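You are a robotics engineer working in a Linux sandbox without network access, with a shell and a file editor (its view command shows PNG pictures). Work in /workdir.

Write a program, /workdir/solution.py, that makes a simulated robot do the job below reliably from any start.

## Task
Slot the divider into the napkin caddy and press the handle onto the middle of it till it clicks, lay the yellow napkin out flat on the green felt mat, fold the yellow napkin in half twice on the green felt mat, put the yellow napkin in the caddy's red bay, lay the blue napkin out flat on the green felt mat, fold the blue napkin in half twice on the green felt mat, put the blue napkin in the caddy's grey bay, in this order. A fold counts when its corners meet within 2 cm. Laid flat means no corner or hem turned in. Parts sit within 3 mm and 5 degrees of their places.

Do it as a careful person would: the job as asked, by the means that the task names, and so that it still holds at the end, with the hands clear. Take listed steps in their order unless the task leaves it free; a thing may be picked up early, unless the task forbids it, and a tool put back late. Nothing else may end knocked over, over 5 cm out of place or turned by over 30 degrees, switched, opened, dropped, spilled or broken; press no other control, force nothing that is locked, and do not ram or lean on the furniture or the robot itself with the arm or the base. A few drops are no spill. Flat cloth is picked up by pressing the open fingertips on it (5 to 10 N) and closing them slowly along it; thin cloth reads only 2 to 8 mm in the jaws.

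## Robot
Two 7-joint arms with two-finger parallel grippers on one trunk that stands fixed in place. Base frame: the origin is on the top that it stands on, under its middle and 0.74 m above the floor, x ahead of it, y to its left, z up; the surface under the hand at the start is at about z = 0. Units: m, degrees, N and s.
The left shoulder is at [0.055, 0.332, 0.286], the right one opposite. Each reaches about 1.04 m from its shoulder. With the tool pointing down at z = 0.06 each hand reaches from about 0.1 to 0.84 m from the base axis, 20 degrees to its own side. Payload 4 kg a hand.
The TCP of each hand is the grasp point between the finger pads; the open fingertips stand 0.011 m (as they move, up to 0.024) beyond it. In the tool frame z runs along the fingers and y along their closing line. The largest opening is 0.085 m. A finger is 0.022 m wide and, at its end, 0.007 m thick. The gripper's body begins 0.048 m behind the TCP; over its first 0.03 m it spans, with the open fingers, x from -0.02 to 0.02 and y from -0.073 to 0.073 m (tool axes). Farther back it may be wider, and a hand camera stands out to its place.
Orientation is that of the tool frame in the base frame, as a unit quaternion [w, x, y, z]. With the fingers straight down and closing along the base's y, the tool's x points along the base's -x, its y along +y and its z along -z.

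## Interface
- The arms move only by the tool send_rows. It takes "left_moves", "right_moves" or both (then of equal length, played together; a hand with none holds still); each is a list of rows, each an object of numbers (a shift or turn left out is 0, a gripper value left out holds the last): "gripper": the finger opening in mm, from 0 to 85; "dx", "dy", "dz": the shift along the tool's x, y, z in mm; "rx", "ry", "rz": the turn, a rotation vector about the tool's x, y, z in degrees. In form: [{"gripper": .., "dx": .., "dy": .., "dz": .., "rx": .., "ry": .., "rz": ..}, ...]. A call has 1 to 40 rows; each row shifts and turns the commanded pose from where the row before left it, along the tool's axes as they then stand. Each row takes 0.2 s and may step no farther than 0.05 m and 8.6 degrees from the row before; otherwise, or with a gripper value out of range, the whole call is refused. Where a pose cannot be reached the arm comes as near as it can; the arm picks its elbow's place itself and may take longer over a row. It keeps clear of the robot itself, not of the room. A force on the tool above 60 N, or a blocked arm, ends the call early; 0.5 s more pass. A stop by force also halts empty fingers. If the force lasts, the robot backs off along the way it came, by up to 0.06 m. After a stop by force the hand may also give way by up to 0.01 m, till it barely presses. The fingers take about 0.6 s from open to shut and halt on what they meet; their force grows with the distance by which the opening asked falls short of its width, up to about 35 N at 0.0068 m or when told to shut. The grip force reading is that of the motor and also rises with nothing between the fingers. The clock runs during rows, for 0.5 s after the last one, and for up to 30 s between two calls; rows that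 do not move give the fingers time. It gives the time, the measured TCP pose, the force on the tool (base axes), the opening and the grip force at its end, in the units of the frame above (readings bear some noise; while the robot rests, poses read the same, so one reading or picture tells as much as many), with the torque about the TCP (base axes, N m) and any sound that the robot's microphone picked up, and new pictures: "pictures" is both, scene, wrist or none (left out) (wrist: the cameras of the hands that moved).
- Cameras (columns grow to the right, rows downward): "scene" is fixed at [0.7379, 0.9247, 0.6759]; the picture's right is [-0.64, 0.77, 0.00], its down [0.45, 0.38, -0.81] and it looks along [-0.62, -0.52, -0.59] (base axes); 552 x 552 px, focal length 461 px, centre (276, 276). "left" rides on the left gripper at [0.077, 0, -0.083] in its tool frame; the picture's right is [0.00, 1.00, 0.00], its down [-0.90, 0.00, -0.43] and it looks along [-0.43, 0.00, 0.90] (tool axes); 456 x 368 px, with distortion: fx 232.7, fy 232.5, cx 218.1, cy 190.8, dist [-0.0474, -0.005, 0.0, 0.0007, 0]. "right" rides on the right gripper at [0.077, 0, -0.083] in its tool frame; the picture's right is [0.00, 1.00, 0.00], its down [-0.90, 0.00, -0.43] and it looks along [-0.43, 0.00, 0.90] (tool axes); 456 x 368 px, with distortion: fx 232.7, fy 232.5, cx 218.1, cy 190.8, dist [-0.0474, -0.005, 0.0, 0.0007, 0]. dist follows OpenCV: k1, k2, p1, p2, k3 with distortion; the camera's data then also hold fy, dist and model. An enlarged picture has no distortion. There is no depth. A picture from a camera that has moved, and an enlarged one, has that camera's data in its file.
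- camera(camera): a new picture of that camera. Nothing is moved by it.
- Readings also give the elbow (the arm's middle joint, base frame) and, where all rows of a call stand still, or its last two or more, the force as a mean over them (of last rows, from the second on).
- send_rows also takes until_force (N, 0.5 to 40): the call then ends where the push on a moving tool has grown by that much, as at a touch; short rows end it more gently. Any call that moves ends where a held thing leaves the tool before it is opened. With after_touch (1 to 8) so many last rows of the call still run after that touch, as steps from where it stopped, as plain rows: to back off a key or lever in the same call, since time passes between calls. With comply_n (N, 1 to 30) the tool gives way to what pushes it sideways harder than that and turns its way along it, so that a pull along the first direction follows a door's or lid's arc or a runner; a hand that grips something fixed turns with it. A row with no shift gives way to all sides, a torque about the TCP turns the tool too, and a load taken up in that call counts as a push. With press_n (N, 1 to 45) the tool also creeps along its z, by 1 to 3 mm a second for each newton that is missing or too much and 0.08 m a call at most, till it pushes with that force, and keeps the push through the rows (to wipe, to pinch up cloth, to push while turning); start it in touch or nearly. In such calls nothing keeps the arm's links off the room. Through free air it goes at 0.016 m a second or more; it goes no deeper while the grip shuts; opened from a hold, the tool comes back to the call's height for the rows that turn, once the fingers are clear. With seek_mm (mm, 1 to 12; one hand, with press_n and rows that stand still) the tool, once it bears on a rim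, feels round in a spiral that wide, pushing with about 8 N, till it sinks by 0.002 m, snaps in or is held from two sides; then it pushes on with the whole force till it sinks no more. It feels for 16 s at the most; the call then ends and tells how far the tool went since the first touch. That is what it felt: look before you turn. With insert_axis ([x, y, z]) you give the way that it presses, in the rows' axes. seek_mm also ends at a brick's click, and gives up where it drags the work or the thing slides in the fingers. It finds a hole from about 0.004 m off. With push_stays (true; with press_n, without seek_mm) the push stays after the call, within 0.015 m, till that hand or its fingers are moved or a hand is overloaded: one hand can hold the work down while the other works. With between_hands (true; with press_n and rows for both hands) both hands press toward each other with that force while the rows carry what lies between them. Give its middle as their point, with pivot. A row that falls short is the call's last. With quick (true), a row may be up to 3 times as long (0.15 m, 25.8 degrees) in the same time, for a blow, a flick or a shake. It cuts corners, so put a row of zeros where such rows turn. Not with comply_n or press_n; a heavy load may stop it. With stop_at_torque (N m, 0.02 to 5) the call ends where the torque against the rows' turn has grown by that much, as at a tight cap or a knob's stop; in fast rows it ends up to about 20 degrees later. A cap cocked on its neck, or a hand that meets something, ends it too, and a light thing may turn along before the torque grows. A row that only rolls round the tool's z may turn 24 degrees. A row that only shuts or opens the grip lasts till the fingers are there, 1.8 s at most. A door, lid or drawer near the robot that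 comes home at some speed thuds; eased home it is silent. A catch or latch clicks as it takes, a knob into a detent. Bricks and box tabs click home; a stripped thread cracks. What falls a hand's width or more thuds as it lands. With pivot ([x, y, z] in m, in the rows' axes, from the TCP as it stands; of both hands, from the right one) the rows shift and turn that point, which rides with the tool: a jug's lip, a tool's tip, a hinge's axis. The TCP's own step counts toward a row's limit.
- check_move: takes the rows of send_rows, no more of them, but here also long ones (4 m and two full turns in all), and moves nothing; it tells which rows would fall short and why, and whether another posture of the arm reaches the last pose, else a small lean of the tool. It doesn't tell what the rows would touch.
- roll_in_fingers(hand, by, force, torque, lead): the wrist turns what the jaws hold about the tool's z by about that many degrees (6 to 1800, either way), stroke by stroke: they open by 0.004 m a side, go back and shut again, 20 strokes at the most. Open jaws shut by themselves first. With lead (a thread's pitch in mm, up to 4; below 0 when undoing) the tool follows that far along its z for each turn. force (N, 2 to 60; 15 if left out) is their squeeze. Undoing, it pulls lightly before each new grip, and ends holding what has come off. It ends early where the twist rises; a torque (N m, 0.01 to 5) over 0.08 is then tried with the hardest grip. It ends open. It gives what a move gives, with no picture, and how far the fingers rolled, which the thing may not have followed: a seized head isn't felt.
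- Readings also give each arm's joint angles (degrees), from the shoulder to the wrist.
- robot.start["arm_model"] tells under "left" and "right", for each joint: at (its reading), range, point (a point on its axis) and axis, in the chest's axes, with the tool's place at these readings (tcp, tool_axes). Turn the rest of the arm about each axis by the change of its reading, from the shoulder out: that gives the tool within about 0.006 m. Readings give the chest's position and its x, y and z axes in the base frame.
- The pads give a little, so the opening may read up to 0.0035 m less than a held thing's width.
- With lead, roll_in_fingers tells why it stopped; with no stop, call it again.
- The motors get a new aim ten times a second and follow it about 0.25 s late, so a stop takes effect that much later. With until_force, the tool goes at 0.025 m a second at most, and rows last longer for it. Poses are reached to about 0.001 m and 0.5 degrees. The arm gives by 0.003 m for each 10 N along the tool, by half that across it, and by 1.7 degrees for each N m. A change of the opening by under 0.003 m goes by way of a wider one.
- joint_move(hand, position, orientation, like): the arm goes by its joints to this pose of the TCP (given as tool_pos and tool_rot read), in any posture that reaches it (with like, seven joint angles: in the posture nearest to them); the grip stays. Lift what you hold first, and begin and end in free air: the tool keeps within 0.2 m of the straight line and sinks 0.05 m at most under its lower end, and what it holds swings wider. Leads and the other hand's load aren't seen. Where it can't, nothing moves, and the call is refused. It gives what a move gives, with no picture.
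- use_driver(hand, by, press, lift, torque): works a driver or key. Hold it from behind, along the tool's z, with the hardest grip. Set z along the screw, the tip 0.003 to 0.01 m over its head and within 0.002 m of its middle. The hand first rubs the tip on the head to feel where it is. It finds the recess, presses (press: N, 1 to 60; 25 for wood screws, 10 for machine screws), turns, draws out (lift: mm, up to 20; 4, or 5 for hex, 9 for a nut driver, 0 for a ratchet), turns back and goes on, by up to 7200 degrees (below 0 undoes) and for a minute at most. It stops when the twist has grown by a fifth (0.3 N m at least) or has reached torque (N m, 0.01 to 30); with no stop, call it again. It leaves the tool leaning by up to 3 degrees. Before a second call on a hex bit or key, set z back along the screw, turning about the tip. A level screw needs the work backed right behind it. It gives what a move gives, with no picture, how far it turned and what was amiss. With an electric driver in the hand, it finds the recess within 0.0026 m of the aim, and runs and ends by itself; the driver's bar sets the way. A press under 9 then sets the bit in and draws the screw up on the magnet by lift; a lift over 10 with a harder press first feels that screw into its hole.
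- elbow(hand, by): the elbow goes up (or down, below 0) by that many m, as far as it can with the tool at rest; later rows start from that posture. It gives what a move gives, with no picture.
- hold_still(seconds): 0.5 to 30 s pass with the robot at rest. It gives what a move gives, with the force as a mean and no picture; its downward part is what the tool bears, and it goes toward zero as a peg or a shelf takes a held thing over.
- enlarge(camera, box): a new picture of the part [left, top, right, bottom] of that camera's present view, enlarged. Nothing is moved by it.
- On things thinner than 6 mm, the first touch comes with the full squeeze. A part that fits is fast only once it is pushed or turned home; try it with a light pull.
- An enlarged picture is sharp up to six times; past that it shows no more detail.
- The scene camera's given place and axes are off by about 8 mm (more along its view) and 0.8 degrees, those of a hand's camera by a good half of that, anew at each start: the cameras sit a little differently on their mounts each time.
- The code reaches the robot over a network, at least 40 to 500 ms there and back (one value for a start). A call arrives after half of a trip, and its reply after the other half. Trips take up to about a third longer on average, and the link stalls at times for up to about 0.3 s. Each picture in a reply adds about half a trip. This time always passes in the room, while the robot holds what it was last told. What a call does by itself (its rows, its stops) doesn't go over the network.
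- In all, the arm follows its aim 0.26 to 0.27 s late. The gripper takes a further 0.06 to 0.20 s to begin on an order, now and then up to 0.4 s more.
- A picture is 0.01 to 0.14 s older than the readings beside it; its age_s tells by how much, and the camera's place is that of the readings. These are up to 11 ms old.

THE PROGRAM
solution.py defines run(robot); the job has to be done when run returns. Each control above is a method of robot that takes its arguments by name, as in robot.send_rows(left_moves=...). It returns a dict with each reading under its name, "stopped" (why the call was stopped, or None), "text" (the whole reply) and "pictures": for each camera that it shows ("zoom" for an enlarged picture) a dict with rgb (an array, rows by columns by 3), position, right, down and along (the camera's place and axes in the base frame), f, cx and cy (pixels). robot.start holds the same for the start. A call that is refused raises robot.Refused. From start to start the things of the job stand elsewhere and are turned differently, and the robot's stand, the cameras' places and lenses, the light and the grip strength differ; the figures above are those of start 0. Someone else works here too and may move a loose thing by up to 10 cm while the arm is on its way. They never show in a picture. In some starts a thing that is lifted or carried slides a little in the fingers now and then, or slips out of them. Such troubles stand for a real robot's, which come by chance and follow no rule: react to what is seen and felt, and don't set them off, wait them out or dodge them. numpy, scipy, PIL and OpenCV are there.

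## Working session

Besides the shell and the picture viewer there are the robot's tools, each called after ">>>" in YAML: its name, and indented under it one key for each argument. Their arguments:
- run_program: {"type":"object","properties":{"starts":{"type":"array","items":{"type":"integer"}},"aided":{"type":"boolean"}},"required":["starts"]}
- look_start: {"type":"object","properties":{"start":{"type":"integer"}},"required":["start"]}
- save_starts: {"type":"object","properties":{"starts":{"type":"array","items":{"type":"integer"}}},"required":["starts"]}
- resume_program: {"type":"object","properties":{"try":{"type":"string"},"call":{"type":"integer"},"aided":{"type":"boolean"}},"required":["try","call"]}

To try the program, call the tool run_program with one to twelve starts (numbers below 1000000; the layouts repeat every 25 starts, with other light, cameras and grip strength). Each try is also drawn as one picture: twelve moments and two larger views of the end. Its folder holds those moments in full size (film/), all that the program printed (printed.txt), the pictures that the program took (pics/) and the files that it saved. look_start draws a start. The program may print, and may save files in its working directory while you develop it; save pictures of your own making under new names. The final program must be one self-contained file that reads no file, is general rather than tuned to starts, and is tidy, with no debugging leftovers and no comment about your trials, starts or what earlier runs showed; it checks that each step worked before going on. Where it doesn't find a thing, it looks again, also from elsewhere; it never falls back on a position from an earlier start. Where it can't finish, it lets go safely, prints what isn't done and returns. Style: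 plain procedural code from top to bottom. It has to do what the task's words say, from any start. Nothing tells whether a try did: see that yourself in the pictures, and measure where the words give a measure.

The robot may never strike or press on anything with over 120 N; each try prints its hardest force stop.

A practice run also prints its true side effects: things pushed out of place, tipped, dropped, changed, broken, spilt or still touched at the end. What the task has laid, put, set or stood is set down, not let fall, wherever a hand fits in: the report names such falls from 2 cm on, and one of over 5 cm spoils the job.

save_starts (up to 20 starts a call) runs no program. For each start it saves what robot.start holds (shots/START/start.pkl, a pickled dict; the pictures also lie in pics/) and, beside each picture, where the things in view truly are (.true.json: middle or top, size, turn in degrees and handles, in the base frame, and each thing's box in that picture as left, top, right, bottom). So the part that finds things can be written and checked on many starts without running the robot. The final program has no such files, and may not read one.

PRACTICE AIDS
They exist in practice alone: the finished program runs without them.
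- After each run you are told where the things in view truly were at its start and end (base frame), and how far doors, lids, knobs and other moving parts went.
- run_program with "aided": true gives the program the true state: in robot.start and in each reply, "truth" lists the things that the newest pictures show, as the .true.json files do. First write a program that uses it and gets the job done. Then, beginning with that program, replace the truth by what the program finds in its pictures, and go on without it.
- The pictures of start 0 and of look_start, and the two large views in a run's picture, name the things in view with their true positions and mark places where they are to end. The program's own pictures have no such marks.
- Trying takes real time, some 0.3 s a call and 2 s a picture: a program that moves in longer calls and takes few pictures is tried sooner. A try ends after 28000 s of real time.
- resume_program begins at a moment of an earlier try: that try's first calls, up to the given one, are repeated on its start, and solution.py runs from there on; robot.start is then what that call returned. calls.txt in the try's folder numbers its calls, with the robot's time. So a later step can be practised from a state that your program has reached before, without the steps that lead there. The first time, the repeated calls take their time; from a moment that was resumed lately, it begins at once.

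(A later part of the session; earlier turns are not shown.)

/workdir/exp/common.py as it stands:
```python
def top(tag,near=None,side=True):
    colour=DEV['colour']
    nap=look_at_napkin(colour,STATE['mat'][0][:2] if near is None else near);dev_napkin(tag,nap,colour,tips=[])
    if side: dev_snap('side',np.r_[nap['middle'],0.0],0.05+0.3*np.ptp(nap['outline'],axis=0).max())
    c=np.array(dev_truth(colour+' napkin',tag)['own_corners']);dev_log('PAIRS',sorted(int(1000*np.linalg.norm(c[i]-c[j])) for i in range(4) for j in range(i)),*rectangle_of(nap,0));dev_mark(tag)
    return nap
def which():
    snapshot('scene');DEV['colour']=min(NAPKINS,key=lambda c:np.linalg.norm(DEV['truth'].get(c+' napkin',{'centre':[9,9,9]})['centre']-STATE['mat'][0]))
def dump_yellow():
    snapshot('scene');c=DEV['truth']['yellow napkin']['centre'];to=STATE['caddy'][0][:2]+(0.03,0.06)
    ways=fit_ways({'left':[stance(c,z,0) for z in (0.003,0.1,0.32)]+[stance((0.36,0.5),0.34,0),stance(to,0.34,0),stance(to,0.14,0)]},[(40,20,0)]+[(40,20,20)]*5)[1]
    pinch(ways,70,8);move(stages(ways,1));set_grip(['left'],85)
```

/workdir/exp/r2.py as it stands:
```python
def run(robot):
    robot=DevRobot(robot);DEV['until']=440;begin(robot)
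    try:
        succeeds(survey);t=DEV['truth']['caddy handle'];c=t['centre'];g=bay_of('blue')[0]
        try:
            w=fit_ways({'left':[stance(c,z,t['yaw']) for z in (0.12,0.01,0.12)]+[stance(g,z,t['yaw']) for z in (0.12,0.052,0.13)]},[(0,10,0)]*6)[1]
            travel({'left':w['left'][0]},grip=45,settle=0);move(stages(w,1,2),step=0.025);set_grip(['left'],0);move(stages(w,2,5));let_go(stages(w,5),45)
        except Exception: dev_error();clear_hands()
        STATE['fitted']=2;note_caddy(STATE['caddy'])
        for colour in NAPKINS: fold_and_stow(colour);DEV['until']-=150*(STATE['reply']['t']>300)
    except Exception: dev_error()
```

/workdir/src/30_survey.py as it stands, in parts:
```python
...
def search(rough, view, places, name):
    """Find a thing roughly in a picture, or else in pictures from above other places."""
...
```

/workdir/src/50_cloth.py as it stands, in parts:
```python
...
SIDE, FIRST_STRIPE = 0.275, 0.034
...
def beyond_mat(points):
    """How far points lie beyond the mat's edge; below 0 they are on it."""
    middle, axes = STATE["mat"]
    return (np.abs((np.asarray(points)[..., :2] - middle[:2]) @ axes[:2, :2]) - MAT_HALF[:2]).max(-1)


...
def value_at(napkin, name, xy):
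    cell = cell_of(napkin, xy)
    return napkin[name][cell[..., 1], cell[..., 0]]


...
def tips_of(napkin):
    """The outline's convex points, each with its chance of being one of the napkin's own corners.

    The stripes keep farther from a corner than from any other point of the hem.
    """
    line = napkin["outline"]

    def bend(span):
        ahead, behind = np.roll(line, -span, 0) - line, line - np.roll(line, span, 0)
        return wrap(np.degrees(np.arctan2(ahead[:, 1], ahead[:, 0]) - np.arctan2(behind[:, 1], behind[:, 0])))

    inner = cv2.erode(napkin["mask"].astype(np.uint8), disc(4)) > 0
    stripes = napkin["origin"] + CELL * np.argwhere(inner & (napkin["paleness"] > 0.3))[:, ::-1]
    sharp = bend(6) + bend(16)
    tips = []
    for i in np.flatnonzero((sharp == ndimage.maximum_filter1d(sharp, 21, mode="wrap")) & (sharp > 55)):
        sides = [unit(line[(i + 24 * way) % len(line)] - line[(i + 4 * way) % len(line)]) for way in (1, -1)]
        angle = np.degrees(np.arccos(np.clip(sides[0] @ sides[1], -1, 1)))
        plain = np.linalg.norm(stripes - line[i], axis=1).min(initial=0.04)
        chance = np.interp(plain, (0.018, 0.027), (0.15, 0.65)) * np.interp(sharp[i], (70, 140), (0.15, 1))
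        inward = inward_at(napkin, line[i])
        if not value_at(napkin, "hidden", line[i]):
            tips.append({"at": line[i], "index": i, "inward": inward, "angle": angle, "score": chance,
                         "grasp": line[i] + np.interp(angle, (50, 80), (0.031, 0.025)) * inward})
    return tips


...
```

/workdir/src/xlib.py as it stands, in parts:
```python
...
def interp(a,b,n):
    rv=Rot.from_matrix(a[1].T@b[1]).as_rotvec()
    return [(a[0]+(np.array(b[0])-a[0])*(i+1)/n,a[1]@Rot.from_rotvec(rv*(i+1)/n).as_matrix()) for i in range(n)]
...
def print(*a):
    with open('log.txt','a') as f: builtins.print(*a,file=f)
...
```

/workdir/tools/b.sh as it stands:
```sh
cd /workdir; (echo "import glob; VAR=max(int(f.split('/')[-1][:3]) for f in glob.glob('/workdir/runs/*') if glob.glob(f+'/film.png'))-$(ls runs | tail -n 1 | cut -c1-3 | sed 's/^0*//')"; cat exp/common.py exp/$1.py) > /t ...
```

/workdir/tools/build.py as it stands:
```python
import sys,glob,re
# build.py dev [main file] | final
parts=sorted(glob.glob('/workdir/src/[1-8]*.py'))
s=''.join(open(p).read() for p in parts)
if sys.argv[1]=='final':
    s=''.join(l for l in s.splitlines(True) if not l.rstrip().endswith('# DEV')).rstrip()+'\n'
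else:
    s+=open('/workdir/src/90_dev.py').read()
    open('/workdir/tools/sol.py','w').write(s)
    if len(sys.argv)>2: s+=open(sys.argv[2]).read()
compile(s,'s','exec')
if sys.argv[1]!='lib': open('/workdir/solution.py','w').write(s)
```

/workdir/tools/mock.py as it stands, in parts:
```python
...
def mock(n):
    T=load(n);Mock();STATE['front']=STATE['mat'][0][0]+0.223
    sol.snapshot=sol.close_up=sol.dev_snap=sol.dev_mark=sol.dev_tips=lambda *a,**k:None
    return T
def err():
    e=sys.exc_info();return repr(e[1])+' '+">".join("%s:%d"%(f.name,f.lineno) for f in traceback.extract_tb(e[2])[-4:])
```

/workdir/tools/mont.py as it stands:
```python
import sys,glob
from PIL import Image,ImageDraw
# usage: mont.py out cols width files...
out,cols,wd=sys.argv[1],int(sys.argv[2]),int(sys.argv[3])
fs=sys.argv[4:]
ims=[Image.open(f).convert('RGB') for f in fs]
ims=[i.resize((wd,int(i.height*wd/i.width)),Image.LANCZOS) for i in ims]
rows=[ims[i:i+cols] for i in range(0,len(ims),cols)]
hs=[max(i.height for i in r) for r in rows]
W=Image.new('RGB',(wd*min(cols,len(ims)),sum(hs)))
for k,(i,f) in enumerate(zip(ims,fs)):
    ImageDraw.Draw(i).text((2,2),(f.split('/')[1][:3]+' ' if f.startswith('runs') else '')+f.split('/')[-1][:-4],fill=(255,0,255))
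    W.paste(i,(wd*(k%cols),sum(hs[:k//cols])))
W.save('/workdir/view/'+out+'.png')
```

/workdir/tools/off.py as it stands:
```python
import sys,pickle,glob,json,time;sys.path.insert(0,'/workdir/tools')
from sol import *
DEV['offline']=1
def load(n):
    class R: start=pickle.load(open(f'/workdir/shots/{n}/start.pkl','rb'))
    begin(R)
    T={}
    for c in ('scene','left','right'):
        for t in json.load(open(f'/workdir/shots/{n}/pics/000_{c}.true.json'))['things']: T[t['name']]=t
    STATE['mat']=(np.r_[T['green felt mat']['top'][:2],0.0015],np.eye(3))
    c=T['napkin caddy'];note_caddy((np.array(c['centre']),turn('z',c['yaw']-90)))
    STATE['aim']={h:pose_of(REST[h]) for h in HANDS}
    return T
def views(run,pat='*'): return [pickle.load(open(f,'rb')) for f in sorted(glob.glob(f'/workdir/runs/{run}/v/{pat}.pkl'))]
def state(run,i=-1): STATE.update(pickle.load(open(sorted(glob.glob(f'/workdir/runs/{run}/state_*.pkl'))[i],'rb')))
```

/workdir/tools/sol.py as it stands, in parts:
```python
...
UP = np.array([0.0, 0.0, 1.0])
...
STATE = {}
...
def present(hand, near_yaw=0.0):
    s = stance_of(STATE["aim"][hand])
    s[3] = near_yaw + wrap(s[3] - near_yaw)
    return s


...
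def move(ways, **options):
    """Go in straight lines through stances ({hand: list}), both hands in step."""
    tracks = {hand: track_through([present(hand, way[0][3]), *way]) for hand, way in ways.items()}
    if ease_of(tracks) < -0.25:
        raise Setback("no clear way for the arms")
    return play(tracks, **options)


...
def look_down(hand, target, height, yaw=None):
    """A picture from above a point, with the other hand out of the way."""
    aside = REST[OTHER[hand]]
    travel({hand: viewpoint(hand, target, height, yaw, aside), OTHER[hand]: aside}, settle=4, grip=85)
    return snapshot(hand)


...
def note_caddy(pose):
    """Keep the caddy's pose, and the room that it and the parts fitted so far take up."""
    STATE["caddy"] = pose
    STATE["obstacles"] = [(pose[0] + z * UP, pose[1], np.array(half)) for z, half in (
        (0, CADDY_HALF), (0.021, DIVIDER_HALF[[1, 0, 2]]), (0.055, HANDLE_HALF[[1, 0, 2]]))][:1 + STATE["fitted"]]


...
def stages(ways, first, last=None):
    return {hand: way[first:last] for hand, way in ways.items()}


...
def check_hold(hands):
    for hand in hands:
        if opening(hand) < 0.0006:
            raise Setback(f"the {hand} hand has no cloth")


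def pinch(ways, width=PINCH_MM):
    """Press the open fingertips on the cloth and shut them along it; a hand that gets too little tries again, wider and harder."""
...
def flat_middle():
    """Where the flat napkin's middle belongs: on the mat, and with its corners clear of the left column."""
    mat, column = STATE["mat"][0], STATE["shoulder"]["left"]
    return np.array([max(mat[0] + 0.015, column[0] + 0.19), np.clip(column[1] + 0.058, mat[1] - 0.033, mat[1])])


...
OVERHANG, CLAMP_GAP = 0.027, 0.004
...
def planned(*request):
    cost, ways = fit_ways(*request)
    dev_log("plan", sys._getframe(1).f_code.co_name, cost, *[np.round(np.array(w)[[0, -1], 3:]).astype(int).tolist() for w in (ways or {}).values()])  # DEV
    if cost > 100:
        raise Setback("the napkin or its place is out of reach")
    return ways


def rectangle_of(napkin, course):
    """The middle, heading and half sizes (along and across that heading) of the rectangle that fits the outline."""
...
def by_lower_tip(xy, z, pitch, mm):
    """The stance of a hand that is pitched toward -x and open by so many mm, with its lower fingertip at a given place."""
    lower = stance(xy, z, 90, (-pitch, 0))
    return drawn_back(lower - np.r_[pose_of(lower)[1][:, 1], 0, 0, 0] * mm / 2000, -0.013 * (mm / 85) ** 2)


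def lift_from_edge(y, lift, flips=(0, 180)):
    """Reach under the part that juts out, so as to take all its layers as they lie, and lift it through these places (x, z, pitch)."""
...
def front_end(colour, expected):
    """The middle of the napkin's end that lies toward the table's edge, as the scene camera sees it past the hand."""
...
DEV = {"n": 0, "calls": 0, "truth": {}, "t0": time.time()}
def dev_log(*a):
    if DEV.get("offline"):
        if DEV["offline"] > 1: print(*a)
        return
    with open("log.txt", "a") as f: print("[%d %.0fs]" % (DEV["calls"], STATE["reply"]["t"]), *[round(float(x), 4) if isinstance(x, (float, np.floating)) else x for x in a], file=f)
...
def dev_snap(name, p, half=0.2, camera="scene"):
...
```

View /workdir/view/a.png

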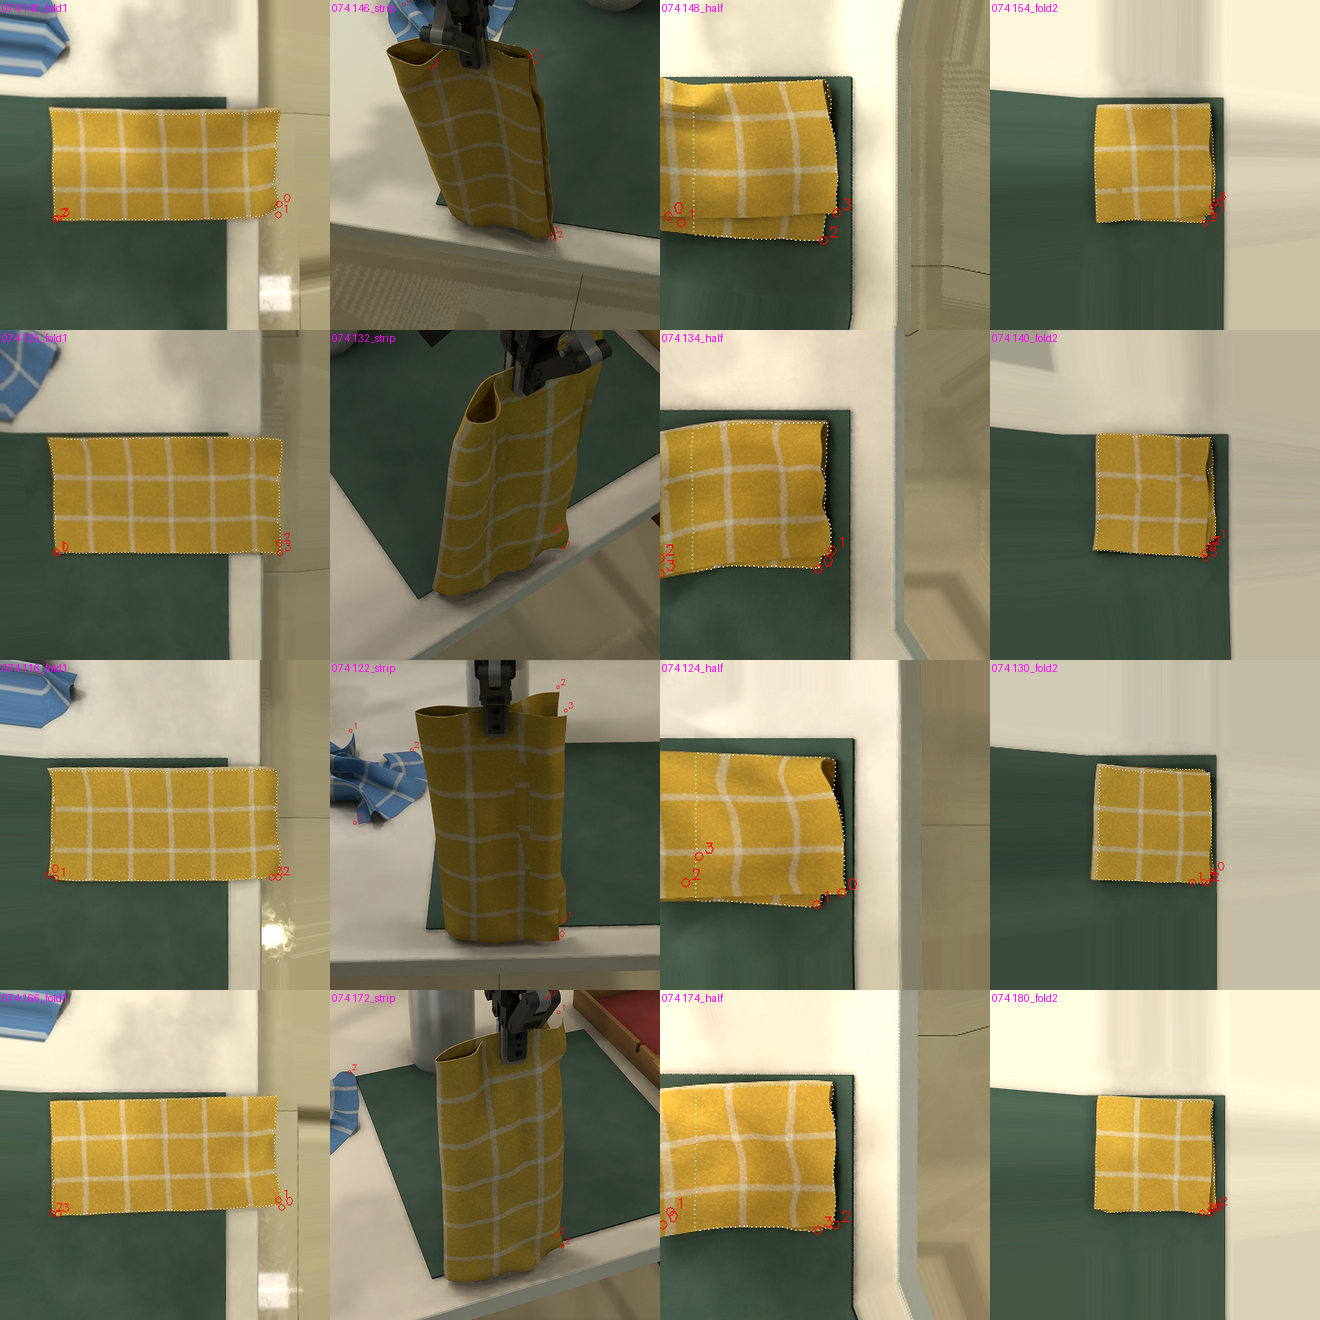

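```bash
cd /workdir; for s in 901 910 916; do n=$(grep "no cloth" runs/074_start$s/log.txt | head -1 | sed 's/\[\([0-9]*\) .*/\1/'); awk -v n=$n '$1>=n-3 && $1<=n' runs/074_start$s/calls.log | cut -c1-210; echo; done; grep "first_fold" runs/074_start909/calls.log | tail -n 5 | cut -c1-200; grep "plan first" runs/074_start9{09,11,21}/log.txt; python3 tools/mont.py a 4 330 runs/074_start909/d/*_flat.png runs/074_start909/d/*_fold1.png $(ls runs/074_start910/d/*_pick.png | sed -n 2,4p) $(ls runs/074_start916/d/*_pick.png | sed -n 3p) $(ls runs/074_start901/d/*_pick.png | sed -n '3p;5p')
```

```text
84 221.3 pinch>touch_down>move [8]  L 301.3,501.0,30.1 w44.3 F-0.1,0.1,0.1 j33/4 R 264.2,258.0,29.5 w43.4 F0.2,-0.2,0.5 j58/15  
85 222.5 pinch>touch_down>press_down [3] {'press_n': 6} L 301.6,501.3,25.9 w44.3 F-1.8,1.8,5.0 j34/3 R 264.3,258.3,26.0 w44.2 F-0.3,-2.7,6.6 j58/15  
86 234.3 spread_by_pair>pinch>shut [5] {'press_n': 6} L 302.2,501.6,28.3 w3.3 F0.8,2.7,6.5 j33/4 R 264.0,259.2,28.3 w2.1 F-0.8,-0.5,7.5 j58/15  
87 238.9 <lambda>>spread_by_pair>move [20]  L 506.3,484.1,311.9 w3.3 F-0.5,-0.8,-0.1 j22/17 R 558.7,245.1,310.4 w0.0 F-0.4,-0.2,0.4 j52/9  

70 196.8 pinch>touch_down>move [8]  L 285.0,443.4,29.2 w43.7 F0.5,-0.2,-0.2 j31/-1 R 231.0,236.4,28.8 w44.0 F-0.1,-0.2,0.2 j55/15  
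71 198.2 pinch>touch_down>press_down [3] {'press_n': 6} L 284.8,442.9,26.7 w44.5 F-0.9,-0.6,8.2 j32/-1 R 231.2,236.6,25.6 w44.4 F-0.4,-2.8,6.7 j55/15  
72 205.7 spread_by_pair>pinch>shut [5] {'press_n': 6} L 285.3,442.3,31.8 w2.0 F1.6,-1.8,6.3 j30/-1 R 230.0,238.0,27.4 w1.8 F-1.4,-0.8,5.8 j55/15  
73 209.7 <lambda>>spread_by_pair>move [16]  L 162.3,479.4,311.5 w2.0 F-0.8,0.3,-0.4 j6/19 R 162.8,257.5,311.4 w0.0 F-0.2,-0.6,0.7 j31/6  

65 178.3 spread_by_pair>pinch>move [4]  R 237.1,232.8,28.3 w56.2 F-0.2,-0.1,0.2 j54/15  
66 179.6 spread_by_pair>pinch>press_down [3] {'press_n': 9} R 236.3,233.7,23.0 w57.1 F-1.8,-3.0,7.7 j55/14  
67 187.1 spread_by_pair>pinch>shut [6] {'press_n': 9} R 236.1,235.8,27.2 w1.3 F-2.0,-0.3,9.2 j54/14  
68 191.2 <lambda>>spread_by_pair>move [17]  L 162.2,492.9,309.8 w2.0 F-0.3,0.5,-0.4 j8/-6 R 161.5,259.0,307.6 w0.0 F-0.1,-0.1,0.6 j31/4  

131 317.9 first_fold>pinch>shut [5] {'press_n': 6} L 249.9,507.9,29.7 w3.9 F-1.3,-0.6,7.3 j32/20 R 250.5,274.9,28.2 w2.6 F0.6,-0.3,7.0 j59/-4  
132 323.9 advance>first_fold>move [27]  L 425.7,446.6,146.0 w2.0 F-0.8,0.7,-0.3 j24/20 R 195.9,438.9,140.6 w2.6 F0.8,-0.1,0.8 j52/-3  
133 328.1 advance>first_fold>move [18]  L 427.2,278.4,38.2 w2.0 F-2.4,0.6,-0.4 j34/2 R 195.9,274.0,35.1 w2.6 F2.2,0.1,0.3 j55/9  
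134 329.4 first_fold>let_go>set_grip [2]  L 427.1,278.5,38.1 w27.9 F1.2,0.3,0.0 j34/1 R 195.2,273.8,35.0 w28.5 F0.2,0.1,0.4 j55/9  
135 331.4 first_fold>let_go>move [7]  L 427.1,253.6,95.2 w27.9 F0.6,-0.1,-0.1 j27/2 R 196.0,250.2,92.3 w28.5 F0.3,0.1,0.2 j46/9  
runs/074_start909/log.txt:[126 301s] plan first_fold 8.6883 [[90, 0, -6], [0, 0, 0]] [[90, 0, 0], [0, -8, 10]]
runs/074_start911/log.txt:[112 259s] plan first_fold 8.4061 [[90, 0, -6], [0, 0, 0]] [[90, 0, 0], [0, -8, 10]]
runs/074_start921/log.txt:[104 270s] plan first_fold 2.71 [[88, 0, -6], [0, 0, 0]] [[88, 0, 0], [0, -8, 0]]
```

View /workdir/view/a.png

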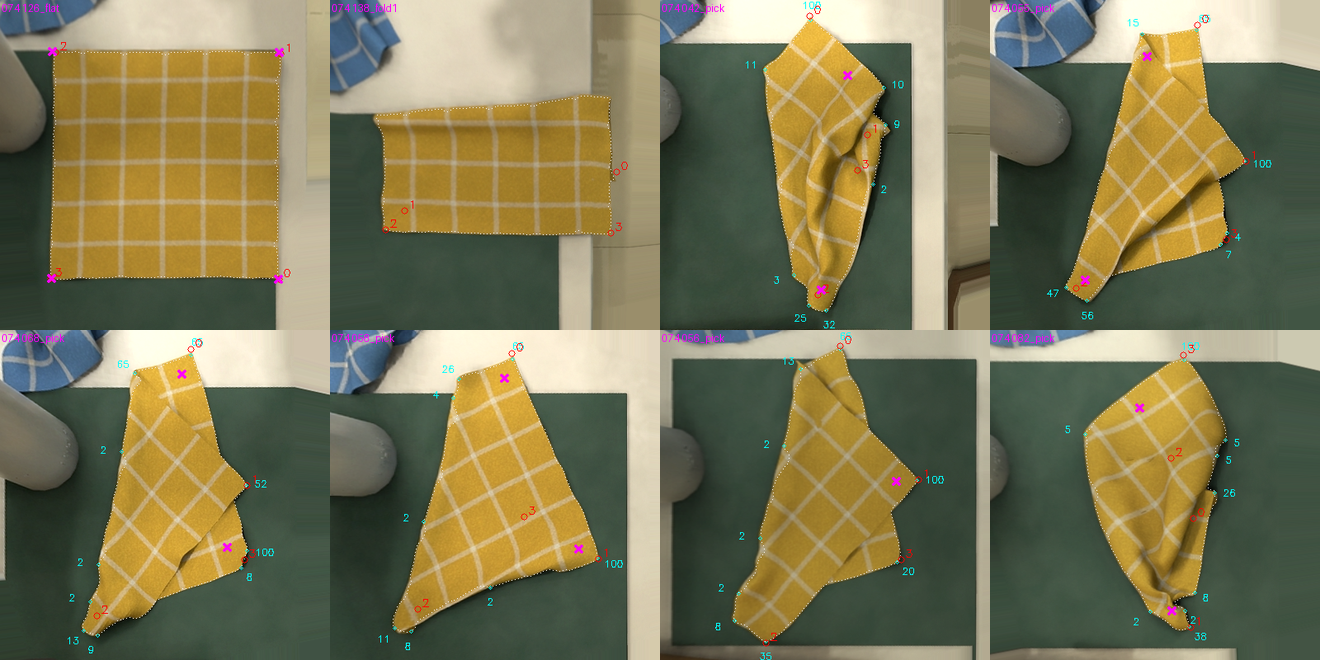

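```bash
cd /workdir; cat > /tmp/pin.py <<'E'
import re,glob,numpy as np
D=[]
for r in sorted(glob.glob('/workdir/runs/06[789]*')+glob.glob('/workdir/runs/07*')):
    n=int(r.split('start')[1].split('_')[0])%25
    m=np.array((0.25,0.425) if n in(3,18,21) else (0.2,0.425) if n in(5,9,10,11,12,16,19,22,23,24) else (0.25,0.375))*1000
    L=open(r+'/calls.log').read().split('\n')
    for i,l in enumerate(L):
        if re.search(r'pinch(>shut)? \[[56]\] \{.press_n.: 6',l) and 'first_fold' not in l:
            for h in 'LR':
                g=re.search(r' %s (\S+) w(\S+) F'%h,l)
                if not g: continue
                p=np.array(eval(g.group(1)));b=np.abs(p[:2]-m)-(173,183);ws=[]
                for k in L[i+1:i+10]:
                    if 'let_go' in k or 'clear_hands' in k: break
                    q=re.search(r' %s (\S+) w(\S+) F'%h,k)
                    if q and 'pinch' not in k: ws.append(0 if 'left the tool' in k and {'L':'left h','R':'right h'}[h] in k else float(q.group(2)))
                D.append((h=='R',b.max(),b.argmax(),float(g.group(2)),min(ws+[9])<0.6,'trail' in l))
D=np.array(D)
for lo,hi in((-200,-30),(-30,-20),(-20,-10),(-10,0),(0,10),(10,20),(20,30),(30,300)):
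    s=''
    for ax in (0,1):
        d=D[(D[:,1]>=lo)&(D[:,1]<hi)&(D[:,2]==ax)];s+='  |ax%d n%3d thin%3d lost%3d'%(ax,len(d),(d[:,3]<1.4).sum(),d[:,4].sum())
    print(lo,hi,s)
print([(h,int((D[:,0]==h).sum()),int(D[D[:,0]==h,4].sum())) for h in(0,1)]);print(sorted(D[D[:,4]==1,3].tolist()))
E
python3 /tmp/pin.py; sed -n '/^def table_front/,/^def /p' src/30_survey.py
```

```text
-200 -30   |ax0 n246 thin 12 lost  7  |ax1 n375 thin  7 lost  5
-30 -20   |ax0 n 11 thin  3 lost  0  |ax1 n 30 thin  0 lost  1
-20 -10   |ax0 n  9 thin  2 lost  0  |ax1 n 21 thin  1 lost  0
-10 0   |ax0 n 20 thin  0 lost  0  |ax1 n 21 thin  0 lost  0
0 10   |ax0 n  4 thin  1 lost  0  |ax1 n 11 thin  4 lost  3
10 20   |ax0 n  8 thin  1 lost  1  |ax1 n 20 thin  2 lost  1
20 30   |ax0 n 15 thin  1 lost  0  |ax1 n  6 thin  1 lost  0
30 300   |ax0 n 14 thin  2 lost  1  |ax1 n 43 thin  5 lost  2
[(0, 530, 12), (1, 324, 9)]
[0.0, 0.6, 0.6, 0.7, 0.8, 1.1, 1.2, 1.2, 1.3, 1.4, 1.4, 1.4, 1.4, 1.5, 1.6, 1.7, 1.8, 1.9, 2.0, 2.1, 7.5]
def table_front(views):
    """The x of the table's front edge: where, ahead of the mat, its bright top gives way to the floor."""
    middle, found = STATE["mat"][0], []
    xs = middle[0] + np.arange(0.19, 0.32, 0.001)
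    for view in (view for view in views if view["camera"] in HANDS):
        rgb, seen = sample(view, np.stack(np.broadcast_arrays(xs, middle[1] + np.linspace(-0.15, 0.1, 11)[:, None], 0.0), -1))
        fall = (rgb[:, :-6] - rgb[:, 6:]).sum(-1) * (seen[:, :-6] & seen[:, 6:] & coloured(rgb[:, :-6], "table"))
        found += list(xs[fall.argmax(1) + 3][fall.max(1) > 40])
    if len(found) < 10:
        raise Setback("the table's edge is not in sight")
    return np.percentile(found, 65)


def look_down(hand, target, height, yaw=None):
```

```bash
cd /workdir; cat > /tmp/e.py <<'E'
import sys;sys.path.insert(0,'tools');from ed import *
sub('src/50_cloth.py','''        if not value_at(napkin, "hidden", line[i]):
            tips.append({"at": line[i], "index": i, "inward": inward, "angle": angle, "score": chance,
                         "grasp": line[i] + np.interp(angle, (50, 80), (0.031, 0.025)) * inward})''',
'''        # Fingers that stand half on the mat's edge get a poor hold.
        grasps = [line[i] + (np.interp(angle, (50, 80), (0.031, 0.025)) + more) * inward for more in (0, 0.006, 0.012, 0.018)]
        grasp = min(grasps, key=lambda point: -0.002 < beyond_mat(point) < 0.016)
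        if not value_at(napkin, "hidden", line[i]):
            tips.append({"at": line[i], "index": i, "inward": inward, "angle": angle, "score": chance, "grasp": grasp})''')
E
python3 /tmp/e.py
cat > exp/r3.py <<'E'
def second_fold(colour, napkin):
    def ways_along(arc, slacks, yaws=None):
        w=[by_lower_tip(end - (back, 0), *rest) for back, *rest in arc]
        for s,y in zip(w,yaws or []): s[3]+=y
        return planned({"left": w}, slacks, [180 * (present("left")[3] < 0)])
    middle, _, half = rectangle_of(napkin, 0)
    end, front = np.array([STATE["mat"][0][0] + 0.163, middle[1]]), STATE["front"]
    depth = middle[0] - half[0] + SIDE + 0.003 - front - CLAMP_GAP
    hang = SIDE - depth;e=end[0]-front
    c=np.array(DEV['truth'][colour+' napkin']['own_corners']);R=sorted(np.argsort(c[:,0])[:2],key=lambda k:DEV['flatc'][k,0])
    lift_from_edge(middle[1], [(front + 0.02, 0.06, 45), (front + 0.02, 0.16, 30)])
    def comb(d,p=0): return [(e-0.03,hang+0.025,p,0),(e-0.035,hang-d,p,0),(e+0.03,hang-d-0.002,max(p,8),0),(e+0.11,hang-max(d+0.01,0.06+0.55*d),max(p,18),0),(0.164,hang-0.118,max(p,25),0)]
    V={'A':([(-0.036,hang+0.02,0,0),(-0.036, hang, 0, 0), (0.024, hang - 0.012, 5, 0), (0.074, hang - 0.03, 12, 0), (0.164, hang - 0.118, 25, 0)],None),
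       'B':(comb(0.05),None),'C':(comb(0.11),None),'D':(comb(0.06),[0,20,20,10]),'E':(comb(0.06),[0,-20,-20,-10]),'F':(comb(0.06,38),None)}
    order=list('ABCDEF');order=order[VAR%6:]+order[:VAR%6]
    for k in order+order[::-1][1:]+order[-1:]+['Z']:
        if k!='Z' and STATE['reply']['t']>545: continue
        arc,yaws=V.get(k,V['B']);ways=ways_along(arc,[(0,5,5)]*5,yaws)
        move(stages(ways,0,1),step=0.025,settle=4)
        move(stages(ways,1,3),step=0.015,settle=0)
        if k==order[0]: dev_snap("strip", present("left")[:3] - 0.12 * UP, 0.16)
        move(stages(ways,3),step=0.015);check_hold(ways)
        seen=front_end(colour,end);c=1000*np.array(DEV['truth'][colour+' napkin']['own_corners']);dev_log('LAY',k,*(c[R[0]]-c[R[1]])[:2].round().astype(int),*(c[R].mean(0)[:2]-1000*end).round().astype(int))
    end = seen + (-0.005, 0.002)
    arc = [(0.145, 0.1, 25, 0), (0.085, 0.085, 30, 0), (depth + 0.012, 0.04, 40, 0), (depth, 0.016, 45, 0),
           (depth, 0.016, 45, 24), (-0.02, 0.015, 45, 24), (-0.03, 0.06, 45, 24)]
    ways = ways_along(arc, [(0, 5, 5)] * 3 + [(0, 0, 0)] * 4)
    move(stages(ways, 0, 4), step=0.015)
    check_hold(ways)
    move(stages(ways, 4, 5), step=0.005, grip=(0, 24))
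    move(stages(ways, 5), step=0.015, settle=0)
    return end - (0.066, 0)
ff=first_fold
def first_fold(square):
    DEV['flatc']=np.array(DEV['truth'][DEV['colour']+' napkin']['own_corners']);return ff(square)
E
cat exp/r2.py >> exp/r3.py; bash tools/b.sh r3; cat > /tmp/m3.py <<'E'
import sys;sys.path.insert(0,'/workdir/tools')
from mock import *
DEV['offline']=1;DEV['colour']='x';sol.VAR=0
exec(open('exp/r3.py').read(),sol.__dict__)
sol.dev_log=lambda *a: print(a[1][:6],"%.0f"%a[2],end=' | ') if a[0]=='plan' else None
DEV['truth']['x napkin']={'own_corners':np.random.rand(4,3)}
for n in (0,5):
    mock(n);STATE['fitted']=2;note_caddy(STATE['caddy']);print('\n',n,end=' ')
    try:
        c=sol.first_fold(flat_middle()+0.136*np.array([[1,1],[-1,1],[-1,-1],[1,-1]]));look_down('left',c,0.46,0)
        sol.front_end=lambda c,e:e;sol.rectangle_of=lambda n,k:(n,0,(0.137,0.066));c=sol.second_fold('x',c);look_down('left',c,0.46,0)
    except Exception: print(err())
E
python3 tools/build.py lib; python3 /tmp/m3.py; bash tools/b.sh r3
```

```text
03:16:30

 0 first_ 3 | lift_f 0 | ways_a 0 | ways_a 0 | ways_a 0 | ways_a 0 | ways_a 0 | ways_a 18 | ways_a 0 | ways_a 0 | ways_a 0 | ways_a 0 | ways_a 0 | ways_a 18 | ways_a 0 | ways_a 0 | 
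 5 first_ 8 | lift_f 0 | ways_a 1 | ways_a 0 | ways_a 0 | ways_a 0 | ways_a 0 | ways_a 4 | ways_a 0 | ways_a 0 | ways_a 0 | ways_a 0 | ways_a 1 | ways_a 4 | ways_a 0 | ways_a 0 | 03:16:34
```

```bash
cd /workdir; sed -i 's/(e-0.03,hang+0.025,p,0)/(e-0.03,hang+0.025,min(p,27),0)/; s/comb(0.06,38)/comb(0.06,33)/' exp/r3.py; python3 tools/build.py lib; python3 /tmp/m3.py; bash tools/b.sh r3
```

```text
 0 first_ 3 | lift_f 0 | ways_a 0 | ways_a 0 | ways_a 0 | ways_a 0 | ways_a 0 | ways_a 2 | ways_a 0 | ways_a 0 | ways_a 0 | ways_a 0 | ways_a 0 | ways_a 2 | ways_a 0 | ways_a 0 | 
 5 first_ 8 | lift_f 0 | ways_a 1 | ways_a 0 | ways_a 0 | ways_a 0 | ways_a 0 | ways_a 0 | ways_a 0 | ways_a 0 | ways_a 0 | ways_a 0 | ways_a 1 | ways_a 0 | ways_a 0 | ways_a 0 | 03:16:42
```

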